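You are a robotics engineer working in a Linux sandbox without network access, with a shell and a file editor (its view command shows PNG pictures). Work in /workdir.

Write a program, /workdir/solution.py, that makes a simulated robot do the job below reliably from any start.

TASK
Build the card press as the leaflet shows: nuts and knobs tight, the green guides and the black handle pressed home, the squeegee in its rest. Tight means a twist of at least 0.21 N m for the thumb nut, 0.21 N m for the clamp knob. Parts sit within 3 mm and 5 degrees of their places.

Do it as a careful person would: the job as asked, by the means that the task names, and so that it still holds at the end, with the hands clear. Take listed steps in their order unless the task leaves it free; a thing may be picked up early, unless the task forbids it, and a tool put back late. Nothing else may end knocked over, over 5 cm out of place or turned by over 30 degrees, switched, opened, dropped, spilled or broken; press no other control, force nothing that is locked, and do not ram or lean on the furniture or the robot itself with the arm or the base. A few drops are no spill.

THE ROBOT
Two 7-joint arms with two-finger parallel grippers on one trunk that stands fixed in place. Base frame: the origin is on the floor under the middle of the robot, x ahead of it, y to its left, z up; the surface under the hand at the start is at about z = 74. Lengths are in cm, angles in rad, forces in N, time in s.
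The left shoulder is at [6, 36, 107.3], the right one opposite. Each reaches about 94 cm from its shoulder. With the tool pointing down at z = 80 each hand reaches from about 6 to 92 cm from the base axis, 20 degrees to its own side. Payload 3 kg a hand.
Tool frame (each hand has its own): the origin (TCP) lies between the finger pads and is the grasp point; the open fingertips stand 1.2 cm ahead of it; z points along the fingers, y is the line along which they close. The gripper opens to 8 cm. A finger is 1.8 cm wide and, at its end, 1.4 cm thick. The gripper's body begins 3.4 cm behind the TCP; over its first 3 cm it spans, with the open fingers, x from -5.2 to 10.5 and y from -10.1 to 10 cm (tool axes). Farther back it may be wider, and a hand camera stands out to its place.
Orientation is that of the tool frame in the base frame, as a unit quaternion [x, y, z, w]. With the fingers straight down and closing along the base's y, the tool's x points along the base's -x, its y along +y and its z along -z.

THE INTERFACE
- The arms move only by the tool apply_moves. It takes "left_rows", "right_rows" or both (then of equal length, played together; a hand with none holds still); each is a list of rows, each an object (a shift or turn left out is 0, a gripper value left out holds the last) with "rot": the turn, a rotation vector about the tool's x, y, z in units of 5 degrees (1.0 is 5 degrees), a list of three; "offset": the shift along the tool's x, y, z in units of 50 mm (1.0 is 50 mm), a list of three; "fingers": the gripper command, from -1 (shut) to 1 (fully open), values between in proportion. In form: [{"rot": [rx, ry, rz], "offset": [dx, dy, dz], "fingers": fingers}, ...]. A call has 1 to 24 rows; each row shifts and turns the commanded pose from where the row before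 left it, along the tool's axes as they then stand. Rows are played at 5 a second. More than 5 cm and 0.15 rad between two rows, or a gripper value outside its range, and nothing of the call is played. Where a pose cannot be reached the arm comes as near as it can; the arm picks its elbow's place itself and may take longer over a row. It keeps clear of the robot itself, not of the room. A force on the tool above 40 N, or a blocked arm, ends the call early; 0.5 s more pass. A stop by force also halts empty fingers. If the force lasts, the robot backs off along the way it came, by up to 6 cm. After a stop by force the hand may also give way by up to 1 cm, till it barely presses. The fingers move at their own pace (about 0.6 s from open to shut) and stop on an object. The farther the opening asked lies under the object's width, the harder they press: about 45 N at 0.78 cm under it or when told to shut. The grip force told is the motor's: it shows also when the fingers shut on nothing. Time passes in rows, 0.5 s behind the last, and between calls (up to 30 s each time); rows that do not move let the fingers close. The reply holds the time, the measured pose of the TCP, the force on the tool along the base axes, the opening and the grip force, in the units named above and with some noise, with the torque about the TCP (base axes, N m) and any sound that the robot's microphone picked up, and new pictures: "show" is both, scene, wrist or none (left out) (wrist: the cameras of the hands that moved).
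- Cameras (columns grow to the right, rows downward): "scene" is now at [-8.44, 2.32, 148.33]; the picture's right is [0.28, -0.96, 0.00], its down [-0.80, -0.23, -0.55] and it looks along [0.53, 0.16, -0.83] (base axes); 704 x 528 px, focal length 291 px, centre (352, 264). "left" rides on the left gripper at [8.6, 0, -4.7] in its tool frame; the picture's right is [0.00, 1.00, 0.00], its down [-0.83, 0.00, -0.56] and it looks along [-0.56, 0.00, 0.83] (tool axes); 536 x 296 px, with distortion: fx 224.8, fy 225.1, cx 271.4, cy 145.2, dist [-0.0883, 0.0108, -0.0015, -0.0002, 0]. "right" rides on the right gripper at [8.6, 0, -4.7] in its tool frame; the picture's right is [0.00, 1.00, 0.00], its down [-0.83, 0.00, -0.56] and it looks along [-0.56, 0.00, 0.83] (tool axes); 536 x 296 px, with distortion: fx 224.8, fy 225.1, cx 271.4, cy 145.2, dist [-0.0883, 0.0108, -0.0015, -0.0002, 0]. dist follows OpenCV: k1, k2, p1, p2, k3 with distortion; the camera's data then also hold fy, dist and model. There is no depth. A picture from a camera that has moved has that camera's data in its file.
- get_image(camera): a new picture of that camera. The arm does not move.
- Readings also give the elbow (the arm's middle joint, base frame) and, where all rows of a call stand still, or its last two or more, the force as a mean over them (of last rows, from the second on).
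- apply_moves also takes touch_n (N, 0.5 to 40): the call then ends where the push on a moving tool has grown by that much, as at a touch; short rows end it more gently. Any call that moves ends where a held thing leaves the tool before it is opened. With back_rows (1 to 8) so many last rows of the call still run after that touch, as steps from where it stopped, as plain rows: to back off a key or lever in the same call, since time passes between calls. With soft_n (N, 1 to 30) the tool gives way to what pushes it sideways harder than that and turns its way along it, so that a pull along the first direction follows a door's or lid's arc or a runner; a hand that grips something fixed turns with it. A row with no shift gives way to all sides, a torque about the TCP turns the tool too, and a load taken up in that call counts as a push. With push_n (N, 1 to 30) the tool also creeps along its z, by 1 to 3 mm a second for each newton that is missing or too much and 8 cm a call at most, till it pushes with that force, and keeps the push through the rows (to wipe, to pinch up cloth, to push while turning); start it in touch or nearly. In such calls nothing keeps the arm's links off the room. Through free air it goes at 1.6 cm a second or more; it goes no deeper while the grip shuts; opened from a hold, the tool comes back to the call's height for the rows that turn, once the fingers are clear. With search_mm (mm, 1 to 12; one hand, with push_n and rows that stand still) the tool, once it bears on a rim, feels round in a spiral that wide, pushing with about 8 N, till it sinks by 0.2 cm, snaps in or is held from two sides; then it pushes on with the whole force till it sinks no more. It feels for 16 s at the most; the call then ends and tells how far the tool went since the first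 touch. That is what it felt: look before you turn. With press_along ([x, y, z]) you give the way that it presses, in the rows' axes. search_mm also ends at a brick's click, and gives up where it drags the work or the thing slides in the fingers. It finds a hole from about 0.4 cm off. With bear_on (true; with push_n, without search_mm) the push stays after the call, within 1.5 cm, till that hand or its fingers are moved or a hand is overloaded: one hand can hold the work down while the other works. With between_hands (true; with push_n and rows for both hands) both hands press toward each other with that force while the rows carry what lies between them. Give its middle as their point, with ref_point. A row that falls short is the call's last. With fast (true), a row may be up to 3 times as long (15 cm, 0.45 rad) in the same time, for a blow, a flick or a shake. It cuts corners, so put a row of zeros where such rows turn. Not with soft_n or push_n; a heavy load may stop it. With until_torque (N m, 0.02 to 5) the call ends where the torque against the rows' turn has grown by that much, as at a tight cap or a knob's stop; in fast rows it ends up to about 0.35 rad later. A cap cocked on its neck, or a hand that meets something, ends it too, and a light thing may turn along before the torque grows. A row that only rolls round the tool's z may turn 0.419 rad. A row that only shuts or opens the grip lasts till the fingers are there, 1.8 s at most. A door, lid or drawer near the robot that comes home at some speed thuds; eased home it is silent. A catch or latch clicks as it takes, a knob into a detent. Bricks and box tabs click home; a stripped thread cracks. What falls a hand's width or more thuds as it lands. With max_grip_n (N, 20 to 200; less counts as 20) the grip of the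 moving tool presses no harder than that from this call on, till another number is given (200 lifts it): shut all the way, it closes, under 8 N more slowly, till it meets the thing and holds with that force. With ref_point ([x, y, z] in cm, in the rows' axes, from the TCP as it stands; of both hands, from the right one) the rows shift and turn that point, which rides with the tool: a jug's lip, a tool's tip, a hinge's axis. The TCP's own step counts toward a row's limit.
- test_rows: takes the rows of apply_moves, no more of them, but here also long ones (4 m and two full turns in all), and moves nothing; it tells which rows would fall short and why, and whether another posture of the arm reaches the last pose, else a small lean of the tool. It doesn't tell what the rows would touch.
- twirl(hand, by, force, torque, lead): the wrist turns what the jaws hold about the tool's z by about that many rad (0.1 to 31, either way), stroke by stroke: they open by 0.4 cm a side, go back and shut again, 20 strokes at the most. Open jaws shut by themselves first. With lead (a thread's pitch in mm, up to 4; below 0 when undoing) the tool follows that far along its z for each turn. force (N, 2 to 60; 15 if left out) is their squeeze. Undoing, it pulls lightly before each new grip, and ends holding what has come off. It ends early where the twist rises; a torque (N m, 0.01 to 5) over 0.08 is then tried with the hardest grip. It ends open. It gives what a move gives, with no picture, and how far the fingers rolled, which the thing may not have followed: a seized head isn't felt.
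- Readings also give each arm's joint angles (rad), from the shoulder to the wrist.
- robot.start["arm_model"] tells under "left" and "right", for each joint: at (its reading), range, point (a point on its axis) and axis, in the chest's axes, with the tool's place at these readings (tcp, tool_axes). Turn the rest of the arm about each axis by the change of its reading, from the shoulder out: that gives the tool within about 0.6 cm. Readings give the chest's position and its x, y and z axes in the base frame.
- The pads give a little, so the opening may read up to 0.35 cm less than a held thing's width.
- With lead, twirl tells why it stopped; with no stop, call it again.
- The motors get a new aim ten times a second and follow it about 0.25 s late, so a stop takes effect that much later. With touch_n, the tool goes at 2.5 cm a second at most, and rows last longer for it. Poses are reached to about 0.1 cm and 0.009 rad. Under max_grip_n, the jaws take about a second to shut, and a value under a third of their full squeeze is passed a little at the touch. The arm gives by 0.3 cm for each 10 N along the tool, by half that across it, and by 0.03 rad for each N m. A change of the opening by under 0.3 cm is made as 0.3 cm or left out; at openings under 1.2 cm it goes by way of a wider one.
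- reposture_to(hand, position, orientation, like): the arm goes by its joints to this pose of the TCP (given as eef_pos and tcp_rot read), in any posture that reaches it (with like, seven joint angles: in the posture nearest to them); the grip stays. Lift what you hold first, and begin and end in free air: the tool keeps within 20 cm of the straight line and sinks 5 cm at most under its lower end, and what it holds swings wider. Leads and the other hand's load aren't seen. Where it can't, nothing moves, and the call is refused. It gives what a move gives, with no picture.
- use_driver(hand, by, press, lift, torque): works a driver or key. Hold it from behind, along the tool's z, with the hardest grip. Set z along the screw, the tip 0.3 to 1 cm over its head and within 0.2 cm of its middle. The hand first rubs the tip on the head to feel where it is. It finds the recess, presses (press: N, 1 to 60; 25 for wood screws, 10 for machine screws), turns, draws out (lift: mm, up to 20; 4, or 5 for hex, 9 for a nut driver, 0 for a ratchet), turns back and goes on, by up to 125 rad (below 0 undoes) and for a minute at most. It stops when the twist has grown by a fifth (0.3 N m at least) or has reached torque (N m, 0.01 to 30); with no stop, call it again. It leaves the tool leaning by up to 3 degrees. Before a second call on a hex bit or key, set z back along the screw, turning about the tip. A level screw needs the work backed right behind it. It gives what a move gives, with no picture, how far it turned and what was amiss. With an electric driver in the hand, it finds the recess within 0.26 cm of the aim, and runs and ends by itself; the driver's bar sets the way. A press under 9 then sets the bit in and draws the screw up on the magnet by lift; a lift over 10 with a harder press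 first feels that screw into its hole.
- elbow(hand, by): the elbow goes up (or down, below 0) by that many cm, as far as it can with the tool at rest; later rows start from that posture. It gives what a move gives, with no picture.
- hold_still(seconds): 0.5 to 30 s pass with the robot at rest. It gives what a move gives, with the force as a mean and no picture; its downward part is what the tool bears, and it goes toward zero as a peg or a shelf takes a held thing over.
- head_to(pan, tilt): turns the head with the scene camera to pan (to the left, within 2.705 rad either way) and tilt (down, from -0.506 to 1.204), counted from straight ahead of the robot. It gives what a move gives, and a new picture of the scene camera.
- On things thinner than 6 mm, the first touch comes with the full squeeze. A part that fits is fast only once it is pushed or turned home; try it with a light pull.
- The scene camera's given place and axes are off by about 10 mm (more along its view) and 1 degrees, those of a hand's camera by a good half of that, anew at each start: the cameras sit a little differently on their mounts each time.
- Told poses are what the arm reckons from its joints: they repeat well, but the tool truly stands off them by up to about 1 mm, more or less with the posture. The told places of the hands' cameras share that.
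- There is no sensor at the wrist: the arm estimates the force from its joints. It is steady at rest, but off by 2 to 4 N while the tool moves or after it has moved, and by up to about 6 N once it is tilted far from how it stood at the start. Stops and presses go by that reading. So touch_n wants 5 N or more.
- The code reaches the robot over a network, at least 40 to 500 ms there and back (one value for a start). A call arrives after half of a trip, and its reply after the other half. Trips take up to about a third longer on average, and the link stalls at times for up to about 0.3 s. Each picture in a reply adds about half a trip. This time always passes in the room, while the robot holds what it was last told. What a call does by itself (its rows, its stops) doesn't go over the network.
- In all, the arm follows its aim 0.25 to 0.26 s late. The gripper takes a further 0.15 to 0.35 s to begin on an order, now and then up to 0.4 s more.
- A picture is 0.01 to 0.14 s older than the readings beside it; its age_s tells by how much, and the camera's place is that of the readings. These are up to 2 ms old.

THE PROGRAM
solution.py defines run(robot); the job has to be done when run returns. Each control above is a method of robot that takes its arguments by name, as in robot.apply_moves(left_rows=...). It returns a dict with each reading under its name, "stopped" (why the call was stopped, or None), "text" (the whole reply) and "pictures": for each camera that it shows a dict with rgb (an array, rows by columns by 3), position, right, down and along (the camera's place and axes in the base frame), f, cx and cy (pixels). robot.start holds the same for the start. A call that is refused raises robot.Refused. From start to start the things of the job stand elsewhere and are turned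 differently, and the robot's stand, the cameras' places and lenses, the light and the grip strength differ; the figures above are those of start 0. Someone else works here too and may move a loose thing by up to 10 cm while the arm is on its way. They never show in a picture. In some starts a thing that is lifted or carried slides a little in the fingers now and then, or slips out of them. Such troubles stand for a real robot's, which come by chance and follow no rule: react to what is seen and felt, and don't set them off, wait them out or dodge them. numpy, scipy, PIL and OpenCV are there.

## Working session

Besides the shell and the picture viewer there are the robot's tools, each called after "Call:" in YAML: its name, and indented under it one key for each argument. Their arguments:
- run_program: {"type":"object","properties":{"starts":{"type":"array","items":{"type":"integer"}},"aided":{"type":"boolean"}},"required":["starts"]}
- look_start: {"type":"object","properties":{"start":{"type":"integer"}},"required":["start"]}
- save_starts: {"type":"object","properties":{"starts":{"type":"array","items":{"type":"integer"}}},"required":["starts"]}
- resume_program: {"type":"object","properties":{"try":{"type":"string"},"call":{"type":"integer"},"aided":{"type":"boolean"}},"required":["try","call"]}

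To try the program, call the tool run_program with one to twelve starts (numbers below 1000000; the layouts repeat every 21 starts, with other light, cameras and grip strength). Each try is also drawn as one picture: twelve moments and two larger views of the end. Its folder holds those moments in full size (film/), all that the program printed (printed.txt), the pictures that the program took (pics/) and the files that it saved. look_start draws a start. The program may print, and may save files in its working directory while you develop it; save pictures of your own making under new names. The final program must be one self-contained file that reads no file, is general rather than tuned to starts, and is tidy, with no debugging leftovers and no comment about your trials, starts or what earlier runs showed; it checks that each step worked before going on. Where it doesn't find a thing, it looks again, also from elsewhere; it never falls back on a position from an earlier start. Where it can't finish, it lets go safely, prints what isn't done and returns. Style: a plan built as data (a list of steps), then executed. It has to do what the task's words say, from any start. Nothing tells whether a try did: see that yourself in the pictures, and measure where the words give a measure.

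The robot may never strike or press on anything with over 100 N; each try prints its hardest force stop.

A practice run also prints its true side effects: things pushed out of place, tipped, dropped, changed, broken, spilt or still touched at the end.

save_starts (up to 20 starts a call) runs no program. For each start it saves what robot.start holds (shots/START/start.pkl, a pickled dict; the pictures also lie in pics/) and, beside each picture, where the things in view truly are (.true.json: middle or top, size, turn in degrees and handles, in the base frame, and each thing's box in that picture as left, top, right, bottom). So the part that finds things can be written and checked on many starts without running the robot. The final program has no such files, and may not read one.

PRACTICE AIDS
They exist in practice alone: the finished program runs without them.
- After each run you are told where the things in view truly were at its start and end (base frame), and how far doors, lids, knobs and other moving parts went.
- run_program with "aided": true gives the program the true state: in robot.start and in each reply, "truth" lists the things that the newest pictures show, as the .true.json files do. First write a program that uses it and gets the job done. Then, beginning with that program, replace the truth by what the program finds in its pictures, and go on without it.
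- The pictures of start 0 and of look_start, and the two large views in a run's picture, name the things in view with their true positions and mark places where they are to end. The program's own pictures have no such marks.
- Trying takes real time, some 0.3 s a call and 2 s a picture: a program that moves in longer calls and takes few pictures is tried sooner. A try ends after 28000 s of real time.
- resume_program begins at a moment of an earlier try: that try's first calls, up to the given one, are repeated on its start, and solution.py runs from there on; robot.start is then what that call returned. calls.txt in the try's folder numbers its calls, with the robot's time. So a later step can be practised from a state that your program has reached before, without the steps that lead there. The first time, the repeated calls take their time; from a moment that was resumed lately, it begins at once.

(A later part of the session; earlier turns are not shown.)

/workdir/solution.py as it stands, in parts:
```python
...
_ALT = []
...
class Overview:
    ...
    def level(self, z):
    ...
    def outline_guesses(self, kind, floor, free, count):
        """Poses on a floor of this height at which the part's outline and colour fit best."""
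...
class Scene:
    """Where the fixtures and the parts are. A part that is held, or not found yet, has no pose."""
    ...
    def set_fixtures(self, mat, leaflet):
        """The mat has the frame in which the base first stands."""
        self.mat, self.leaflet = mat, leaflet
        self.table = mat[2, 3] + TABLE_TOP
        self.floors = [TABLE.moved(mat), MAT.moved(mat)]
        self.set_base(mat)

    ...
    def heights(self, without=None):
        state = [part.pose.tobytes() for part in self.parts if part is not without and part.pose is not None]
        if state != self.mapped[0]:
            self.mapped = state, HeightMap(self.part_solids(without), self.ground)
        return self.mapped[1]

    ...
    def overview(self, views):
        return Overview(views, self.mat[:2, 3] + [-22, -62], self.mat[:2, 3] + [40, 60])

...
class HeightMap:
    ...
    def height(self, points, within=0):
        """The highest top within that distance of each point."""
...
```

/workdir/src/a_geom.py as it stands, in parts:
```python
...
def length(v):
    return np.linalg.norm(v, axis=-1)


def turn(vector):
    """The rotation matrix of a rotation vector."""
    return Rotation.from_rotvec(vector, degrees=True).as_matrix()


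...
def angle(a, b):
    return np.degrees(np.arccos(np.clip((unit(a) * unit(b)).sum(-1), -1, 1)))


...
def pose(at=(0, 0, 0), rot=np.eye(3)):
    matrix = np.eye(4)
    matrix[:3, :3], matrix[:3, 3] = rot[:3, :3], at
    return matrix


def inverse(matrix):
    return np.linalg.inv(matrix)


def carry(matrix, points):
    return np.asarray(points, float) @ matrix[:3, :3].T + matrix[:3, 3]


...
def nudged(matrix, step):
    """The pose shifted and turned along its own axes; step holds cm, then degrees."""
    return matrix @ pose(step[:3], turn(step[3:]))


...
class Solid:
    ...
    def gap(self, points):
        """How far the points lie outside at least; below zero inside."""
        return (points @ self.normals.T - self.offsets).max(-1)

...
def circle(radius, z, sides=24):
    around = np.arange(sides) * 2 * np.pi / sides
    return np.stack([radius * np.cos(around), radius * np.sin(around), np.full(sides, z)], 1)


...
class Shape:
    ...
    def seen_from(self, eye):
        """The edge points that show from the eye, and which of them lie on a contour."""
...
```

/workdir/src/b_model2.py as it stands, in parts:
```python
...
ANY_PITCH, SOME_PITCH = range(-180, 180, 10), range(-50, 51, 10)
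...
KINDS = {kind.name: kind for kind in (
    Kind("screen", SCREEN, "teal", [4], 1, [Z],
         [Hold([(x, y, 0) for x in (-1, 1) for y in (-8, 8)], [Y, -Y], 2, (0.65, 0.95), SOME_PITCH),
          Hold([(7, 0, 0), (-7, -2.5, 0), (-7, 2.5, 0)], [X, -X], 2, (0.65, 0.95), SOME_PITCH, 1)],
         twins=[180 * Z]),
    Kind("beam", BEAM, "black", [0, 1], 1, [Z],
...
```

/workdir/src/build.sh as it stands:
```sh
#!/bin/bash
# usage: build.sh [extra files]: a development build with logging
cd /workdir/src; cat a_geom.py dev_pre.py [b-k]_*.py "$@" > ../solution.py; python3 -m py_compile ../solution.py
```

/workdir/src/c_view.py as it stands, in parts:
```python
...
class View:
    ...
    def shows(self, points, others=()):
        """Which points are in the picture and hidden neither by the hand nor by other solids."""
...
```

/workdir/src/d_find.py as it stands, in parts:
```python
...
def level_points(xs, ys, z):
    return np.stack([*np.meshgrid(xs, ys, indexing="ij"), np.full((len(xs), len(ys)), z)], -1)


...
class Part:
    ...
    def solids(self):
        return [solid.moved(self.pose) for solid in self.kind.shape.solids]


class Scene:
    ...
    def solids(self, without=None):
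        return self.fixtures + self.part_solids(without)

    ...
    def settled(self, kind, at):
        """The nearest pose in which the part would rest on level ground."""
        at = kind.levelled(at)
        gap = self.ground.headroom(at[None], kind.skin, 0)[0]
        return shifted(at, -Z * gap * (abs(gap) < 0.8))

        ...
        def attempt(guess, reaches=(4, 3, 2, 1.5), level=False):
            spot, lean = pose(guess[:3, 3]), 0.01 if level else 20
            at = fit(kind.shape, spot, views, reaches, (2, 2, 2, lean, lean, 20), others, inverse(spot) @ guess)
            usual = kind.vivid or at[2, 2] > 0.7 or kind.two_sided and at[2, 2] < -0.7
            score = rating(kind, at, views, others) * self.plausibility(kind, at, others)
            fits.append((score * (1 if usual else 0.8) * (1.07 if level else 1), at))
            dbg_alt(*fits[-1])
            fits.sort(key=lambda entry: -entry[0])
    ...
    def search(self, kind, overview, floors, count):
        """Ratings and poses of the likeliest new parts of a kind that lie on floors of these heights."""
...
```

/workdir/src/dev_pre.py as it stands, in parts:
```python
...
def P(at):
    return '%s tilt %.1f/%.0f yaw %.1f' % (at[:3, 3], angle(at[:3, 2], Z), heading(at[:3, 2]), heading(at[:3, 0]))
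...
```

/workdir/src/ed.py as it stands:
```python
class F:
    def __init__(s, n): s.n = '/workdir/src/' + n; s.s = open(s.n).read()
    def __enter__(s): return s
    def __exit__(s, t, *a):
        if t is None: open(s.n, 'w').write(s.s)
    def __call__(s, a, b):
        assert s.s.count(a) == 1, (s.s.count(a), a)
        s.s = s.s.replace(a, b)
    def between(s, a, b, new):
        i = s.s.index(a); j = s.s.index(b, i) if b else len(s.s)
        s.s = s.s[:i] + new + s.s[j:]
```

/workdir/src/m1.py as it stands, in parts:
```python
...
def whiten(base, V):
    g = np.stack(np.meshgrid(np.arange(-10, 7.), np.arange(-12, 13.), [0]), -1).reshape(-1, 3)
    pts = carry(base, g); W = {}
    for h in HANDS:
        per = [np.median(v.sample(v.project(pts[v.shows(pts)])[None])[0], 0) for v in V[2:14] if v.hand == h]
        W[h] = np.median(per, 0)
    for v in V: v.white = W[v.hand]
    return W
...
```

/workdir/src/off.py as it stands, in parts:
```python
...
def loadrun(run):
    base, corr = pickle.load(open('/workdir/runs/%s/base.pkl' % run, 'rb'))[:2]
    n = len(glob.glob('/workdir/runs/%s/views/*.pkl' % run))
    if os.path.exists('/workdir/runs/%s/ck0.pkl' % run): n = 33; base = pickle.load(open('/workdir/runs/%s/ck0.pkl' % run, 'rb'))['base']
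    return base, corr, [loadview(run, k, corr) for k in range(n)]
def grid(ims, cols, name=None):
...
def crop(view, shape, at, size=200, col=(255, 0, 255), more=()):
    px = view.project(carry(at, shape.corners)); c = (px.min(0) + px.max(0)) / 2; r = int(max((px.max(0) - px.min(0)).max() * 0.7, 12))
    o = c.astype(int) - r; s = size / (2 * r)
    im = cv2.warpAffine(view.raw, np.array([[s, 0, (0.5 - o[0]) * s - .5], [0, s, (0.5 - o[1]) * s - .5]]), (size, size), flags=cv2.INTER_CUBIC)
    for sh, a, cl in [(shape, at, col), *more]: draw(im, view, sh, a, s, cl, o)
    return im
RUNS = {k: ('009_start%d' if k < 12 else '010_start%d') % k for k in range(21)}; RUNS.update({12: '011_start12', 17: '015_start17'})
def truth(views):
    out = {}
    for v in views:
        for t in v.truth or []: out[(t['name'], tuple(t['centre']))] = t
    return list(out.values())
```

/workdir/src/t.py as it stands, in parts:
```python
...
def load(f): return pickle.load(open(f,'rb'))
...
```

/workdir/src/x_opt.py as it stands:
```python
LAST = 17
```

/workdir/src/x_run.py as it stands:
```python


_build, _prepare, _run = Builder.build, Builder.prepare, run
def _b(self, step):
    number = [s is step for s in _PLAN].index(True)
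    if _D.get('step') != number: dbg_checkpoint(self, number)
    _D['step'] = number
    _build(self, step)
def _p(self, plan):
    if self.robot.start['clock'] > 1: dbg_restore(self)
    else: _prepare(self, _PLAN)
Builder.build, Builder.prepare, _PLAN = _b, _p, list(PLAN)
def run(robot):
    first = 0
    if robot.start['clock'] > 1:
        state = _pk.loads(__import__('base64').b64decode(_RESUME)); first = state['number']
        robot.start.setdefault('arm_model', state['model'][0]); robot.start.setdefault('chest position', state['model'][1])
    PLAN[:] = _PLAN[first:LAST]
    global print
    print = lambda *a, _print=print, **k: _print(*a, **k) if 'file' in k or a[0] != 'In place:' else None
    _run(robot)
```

View /workdir/v/a.png

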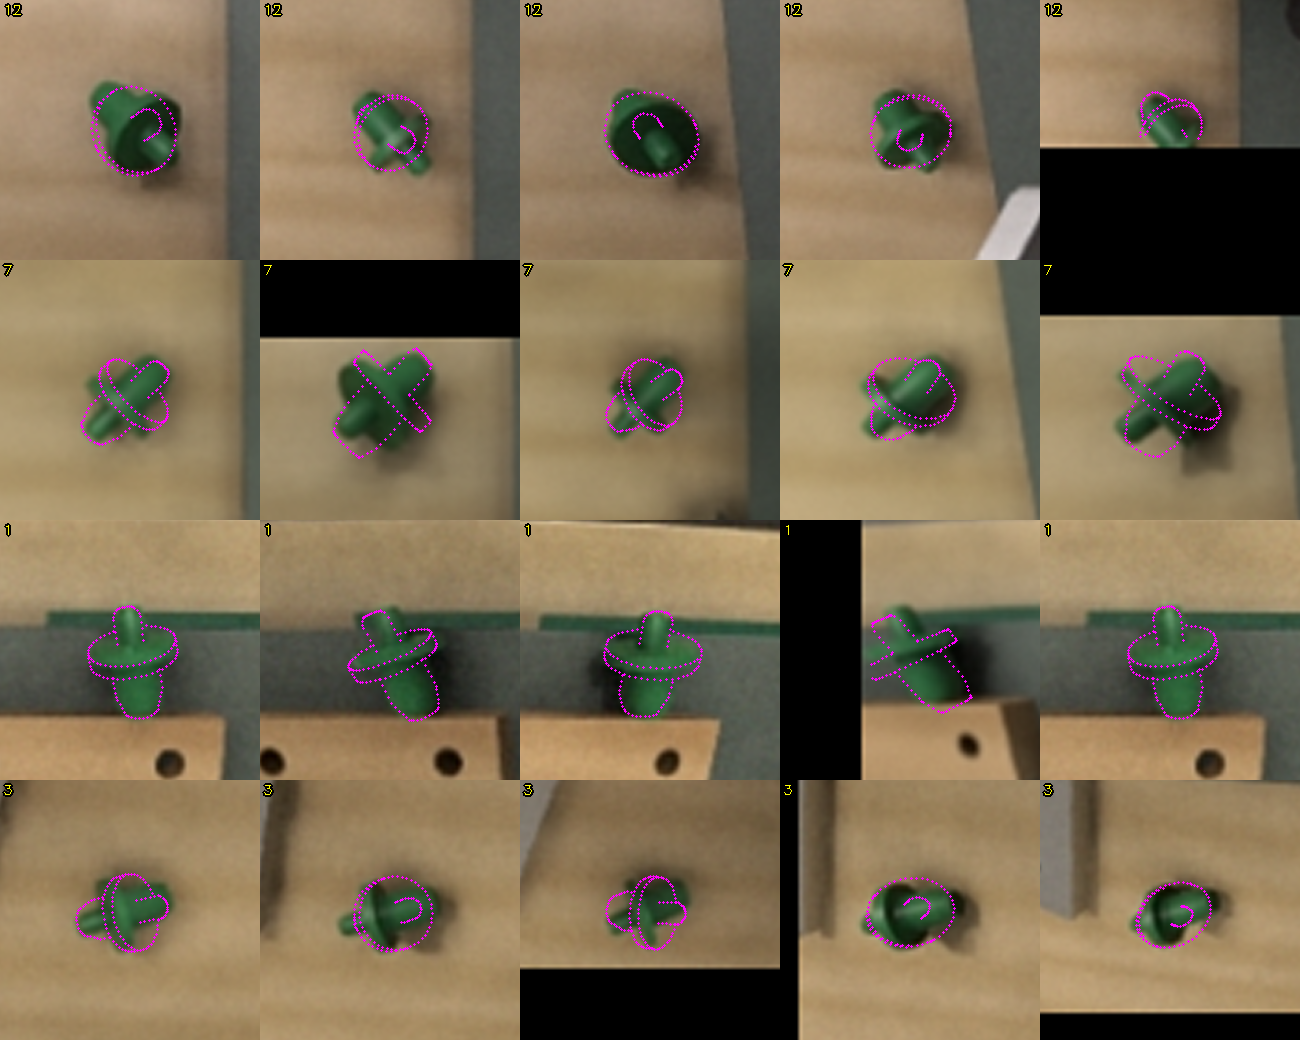

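```bash
cd /workdir/src && python3 - <<'E'
from ed import F
with F('d_find.py') as r:
    r.between('    cost, guesses = -np.log(weights).mean(1), []', 'def colour_score', '''    resting, guesses = (kind.turns[:, 2] @ kind.ups.T).max(1) > 0.98, []
    for allowed, count in ((resting, 4), (~resting, 2)):
        cost = np.where(allowed, -np.log(weights).mean(1), np.inf)
        for _ in range(count):
            best = cost.argmin()
            guesses.append(pose(spot + shifts[best], kind.turns[best]))
            cost[angle(kind.turns[:, :, 2], kind.turns[best, :, 2]) < 50] = np.inf
    return guesses


''')
    r('''        for twin in [fits[0][1] @ twin for twin in kind.twins]:
            attempt(twin)
''', '''        for twin in kind.lookalikes(fits[0][1]):
            attempt(twin)
''')
with F('b_model2.py') as r:
    r('''    def levelled(self''', '''    def lookalikes(self, at):
        """Poses that are easily taken for this one."""
        turns = [turn(twin) for twin in self.twins] + [turn(180 * at[2, :3])] * (self.fold != 2)
        return [at @ pose(self.middle, rot) @ pose(-self.middle) for rot in turns]

    def levelled(self''')
    r('''        self.twins = [pose(self.middle, turn(twin)) @ pose(-self.middle) for twin in self.twins]
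''', '')
    r(''' SOME_PITCH, 1)],
         twins=[180 * Z]),''', ''' SOME_PITCH, 1)]),''')
    r(', twins=[180 * Z]),', '),')
E
./build.sh x_run.py x_opt.py; export OMP_NUM_THREADS=1 OPENBLAS_NUM_THREADS=1; python3 f1.py | grep -v "squeegee 1\|cover 2\|bar 1"| cut -c1-150 | sed 's/leaflet.*score//' | tr '\n' ' '
```

```text
== 0  0.55 20s == 1  0.46 21s !! guide 3 sc 0.38 [0.21] col 0.94 err [ 0.07 -0.03  0.05] tilt 96/96 1.5s == 2  0.53 21s == 3  0.44 21s !! guide 3 sc 0.31 [0.3] col 0.77 err [ 0.1  -0.01  0.1 ] tilt 114/114 1.8s == 4  0.45 22s !! guide 3 sc 0.39 [0.2] col 0.87 err [-0.17  0.04  0.14] tilt 114/114 1.6s == 5  0.61 21s == 6  0.57 21s == 7  0.51 21s == 8  0.52 20s !! screen 0 sc 0.33 [0.1] col 0.74 err [ 1.    1.4  -0.07] tilt 0/0 2.7s == 9  0.67 20s == 10  0.46 20s == 11  0.58 20s == 12  0.52 20s == 13  0.65 20s == 14  0.56 21s == 15  0.49 21s == 16  0.58 21s == 17  0.52 21s == 18  0.58 21s == 19  0.49 21s == 20  0.50 21s 
```

```bash
cd /workdir/runs && python3 - <<'E'
import re, glob, collections, numpy as np
g = collections.defaultdict(list); h = collections.defaultdict(list)
for f in glob.glob('01[1-5]_*/log.txt'):
    for l in open(f):
        m = re.search(r'\] measure (\w+) ([\d.]+)', l)
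        if m: g[m.group(1)].append(float(m.group(2)))
        m = re.search(r'\] found (\w+) ([\d.]+)', l)
        if m: h[m.group(1)].append(float(m.group(2)))
for k, v in g.items(): print(k, len(v), np.round(np.percentile(v, [0, 10, 50]), 2), np.round(np.percentile(h[k], [0, 10, 50]), 2))
E
cd ../src; cat > t2.py <<'E'
from off import *
ims = []
for k, nm in [(8, 'screen')]:
    base, leaf, found = pickle.load(open('/workdir/v/layout%d.pkl' % k, 'rb'))
    _, corr, V = loadrun(RUNS[k]); V = V[-18:]
    name, at, sc = min([f for f in found if f[0] == nm], key=lambda f: f[2])
    print(k, P(inverse(base) @ at), sc)
    vs = sorted([v for v in V if v.shows(at[None, :3, 3])[0]], key=lambda v: length(v.eye - at[:3, 3]))[:4]
    for v in vs: ims.append(crop(v, KINDS[name].shape, at, 330))
grid(ims, 4, 'a')
E
python3 t2.py; python3 f1.py 8 | grep screen
```

```text
block 76 [0.51 0.58 0.65] [0.25 0.65 0.72]
beam 40 [0.47 0.51 0.6 ] [0.49 0.52 0.61]
cover 70 [0.49 0.55 0.66] [0.62 0.67 0.73]
nut 58 [0.24 0.59 0.66] [0.3  0.68 0.77]
guide 98 [0.45 0.51 0.63] [0.21 0.47 0.57]
screen 3 [0.74 0.74 0.75] [0.75 0.75 0.78]
bar 3 [0.74 0.76 0.83] [0.63 0.7  0.82]
knob 6 [0.8  0.8  0.83] [0.33 0.68 0.76]
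handle 3 [0.67 0.68 0.72] [0.6  0.67 0.74]
squeegee 5 [0.34 0.34 0.35] [0.59 0.62 0.72]
8 [15.15 36.45 -1.25] tilt 0.0/-119 yaw 52.3 0.33024064018167437
!! screen 0 sc 0.33 [0.1] col 0.74 err [ 1.    1.4  -0.07] tilt 0/0 2.7s
```

View /workdir/v/a.png

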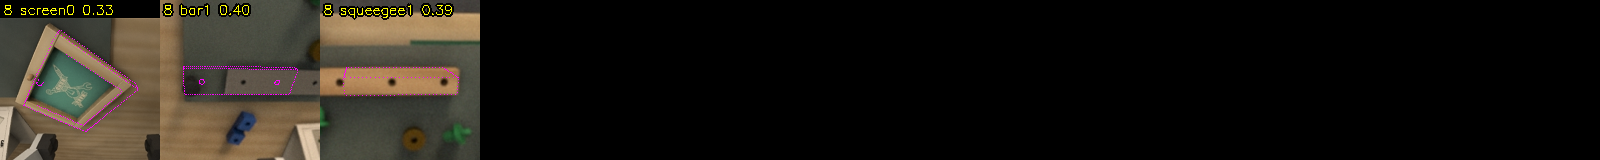

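```bash
cd /workdir/src && python3 - <<'E'
from ed import F
with F('d_find.py') as r:
    r('''        for twin in kind.lookalikes(fits[0][1]):
''', '''        if 0.2 < fits[0][0] < 0.5:
            for guess in [nudged(fits[0][1], np.r_[by, 0, 0, 0]) for by in circle(kind.shape.radius / 7, 0, 4)]:
                attempt(guess, (6, 4, 3, 2, 1.5))
        for twin in kind.lookalikes(fits[0][1]):
''')
with F('f_world.py') as r:
    r('at if score > 0.25 else None', 'at if score > (0.27 if kind.vivid else 0.38) else None')
    r('self.solids(part)) < 0.3:', 'self.solids(part)) < 0.38:')
E
./build.sh x_run.py x_opt.py; export OMP_NUM_THREADS=1 OPENBLAS_NUM_THREADS=1; python3 f1.py 8 | grep "==\|!!"; cat x_opt.py
```

```text
== 8 leaflet [21.37 -1.5  -2.9 ] tilt 0.0/142 yaw 2.7 score 0.52 22s
!! screen 0 sc 0.33 [0.1] col 0.74 err [ 1.    1.4  -0.07] tilt 0/0 2.6s
!! squeegee 1 sc 0.39 [] col 0.95 err [  2.71 -52.87   2.47] tilt 9/0 3.2s
LAST = 17
```

```bash
cd /workdir/src && cat > t4.py <<'E'
from m1 import *
import solution
k = 8
base, corr, V = loadrun(RUNS[k]); whiten(base, V); views = V[-18:]
S = Scene(); S.set_fixtures(base, pickle.load(open('/workdir/v/layout8.pkl', 'rb'))[1]); ov = S.overview(views)
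kind = KINDS['screen']; h = S.heights()
for g in ov.outline_guesses(kind, S.table + .6, lambda tops: h.height(tops) < tops[..., 2] + 0.5, 3): print('guess', P(g))
S.search(kind, ov, [S.table + .6], 1)
for s, a in solution._ALT[:14]: print('%.2f' % s, P(a))
print([t for t in truth(V) if 'small' in t['name']])
grid([ov.level(S.table + .6)[::-1, ::-1] * 200], 1, 'a')
E
python3 t4.py
```

```text
guess [84.09 58.64 75.4 ] tilt 0.0/112 yaw 53.0
guess [87.89 53.44 75.4 ] tilt 0.0/-82 yaw -141.2
guess [66.89  1.04 75.4 ] tilt 0.0/-32 yaw -91.5
0.12 [83.71 59.1  75.68] tilt 3.1/-80 yaw 56.7
0.10 [83.65 59.07 75.41] tilt 3.7/98 yaw -122.7
0.14 [83.65 59.17 74.98] tilt 3.5/153 yaw 56.0
0.33 [83.6  59.5  75.65] tilt 0.0/-119 yaw 52.3
0.14 [83.93 58.89 75.92] tilt 0.0/-156 yaw 53.9
0.06 [88.04 53.39 75.27] tilt 1.1/97 yaw -139.4
0.00 [66.55  1.11 75.47] tilt 2.8/116 yaw -90.4
[{'name': 'small screen', 'centre': [82.6, 58.1, 76.3], 'size': [18.0, 16.0, 2.8], 'yaw': -38.0, 'tilt': 0, 'foot_top_z': [74.9, 77.7]}]
```

View /workdir/v/a.png

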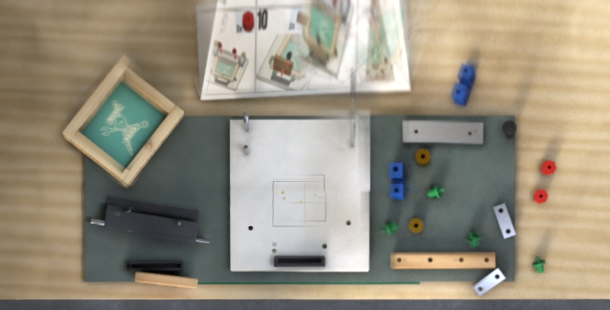

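```bash
cd /workdir/src && python3 - <<'E'
from ed import F
with F('d_find.py') as r:
    r('''            heights = kind.painted_corners @ rest[2, :3] + rest[2, 3]
            picture = self.level(floor + heights.max())
''', '''            top = floor + np.median(carry(rest, kind.shape.points[kind.shape.seen_from(500 * rest[2, :3])[0]])[:, 2])
            picture = self.level(top)
''')
    r('level_points(self.xs, self.ys, floor + heights.max())', 'level_points(self.xs, self.ys, top)')
    r.between('        if 0.2 < fits[0][0] < 0.5:', '        for guess in (fits[0][1], guesses[0])', '''        attempt(self.settled(kind, fits[0][1]), (10, 7, 5, 3, 2, 1.5), level=True)
        if 0.2 < fits[0][0] < 0.5:
            for guess in [nudged(fits[0][1], np.r_[by, 0, 0, 0]) for by in circle(kind.shape.radius / 7, 0, 4)]:
                attempt(guess, (6, 4, 3, 2, 1.5))
        for twin in kind.lookalikes(fits[0][1]):
            attempt(twin)
''')
with F('b_model2.py') as r:
    r('''        self.painted_corners = np.vstack([solid.corners for solid in self.painted])
''', '')
E
./build.sh x_run.py x_opt.py; export OMP_NUM_THREADS=1 OPENBLAS_NUM_THREADS=1; python3 f1.py | cut -c1-150 | sed 's/leaflet.*score//; s/ err.*//' | tr '\n' ' '
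```

```text
== 0  0.55 21s !! squeegee 1 sc 0.42 [] col 0.83 == 1  0.46 23s !! guide 3 sc 0.39 [0.21] col 0.94 !! cover 2 sc 0.45 [0.1] col 0.87 == 2  0.53 23s == 3  0.44 23s !! squeegee 1 sc 0.44 [] col 0.74 !! guide 3 sc 0.31 [0.29] col 0.77 !! cover 2 sc 0.43 [] col 0.79 == 4  0.45 24s !! guide 3 sc 0.39 [0.2] col 0.87 == 5  0.61 21s !! squeegee 1 sc 0.41 [] col 0.81 == 6  0.57 22s !! cover 2 sc 0.49 [] col 0.87 == 7  0.51 22s == 8  0.52 22s !! bar 1 sc 0.43 [] col 0.70 == 9  0.67 22s !! cover 2 sc 0.39 [0.3] col 0.96 == 10  0.46 21s == 11  0.58 22s == 12  0.52 22s !! cover 2 sc 0.39 [0.22] col 0.88 == 13  0.65 21s !! squeegee 1 sc 0.41 [0.07] col 0.84 == 14  0.56 22s == 15  0.49 23s !! bar 1 sc 0.46 [] col 0.71 !! cover 2 sc 0.38 [0.27] col 0.93 == 16  0.58 22s == 17  0.52 22s !! cover 2 sc 0.44 [] col 0.88 == 18  0.58 22s == 19  0.49 22s == 20  0.50 21s !! cover 2 sc 0.39 [0.28] col 0.85 
```

```bash
cd /workdir/src && python3 - <<'E'
from ed import F
with F('d_find.py') as r:
    r('''            if score > 0 and all(length((at - other)[:3, 3]) > max(1.8, kind.shape.radius / 2) for _, other in kept):
''', '''            if score > 0 and off_leaflet(at[:3, 3]) \\
                    and all(length((at - other)[:3, 3]) > max(1.8, kind.shape.radius / 2) for _, other in kept):
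''')
    r('lambda spots: self.fixtures[-1].gap(spots) > 0', 'off_leaflet')
    r('''        for floor in floors:
            if kind.vivid:''', '''
        def off_leaflet(spots):
            return self.fixtures[-1].gap(spots) > 0.5
        for floor in floors:
            if kind.vivid:''')
with F('f_world.py') as r:
    r('if score > (0.42 if strict and not kind.vivid else 0.2):', 'if score > (0.2 if kind.vivid else 0.46 if strict else 0.3):')
E
./build.sh x_run.py x_opt.py
```

```text
(no output)
```

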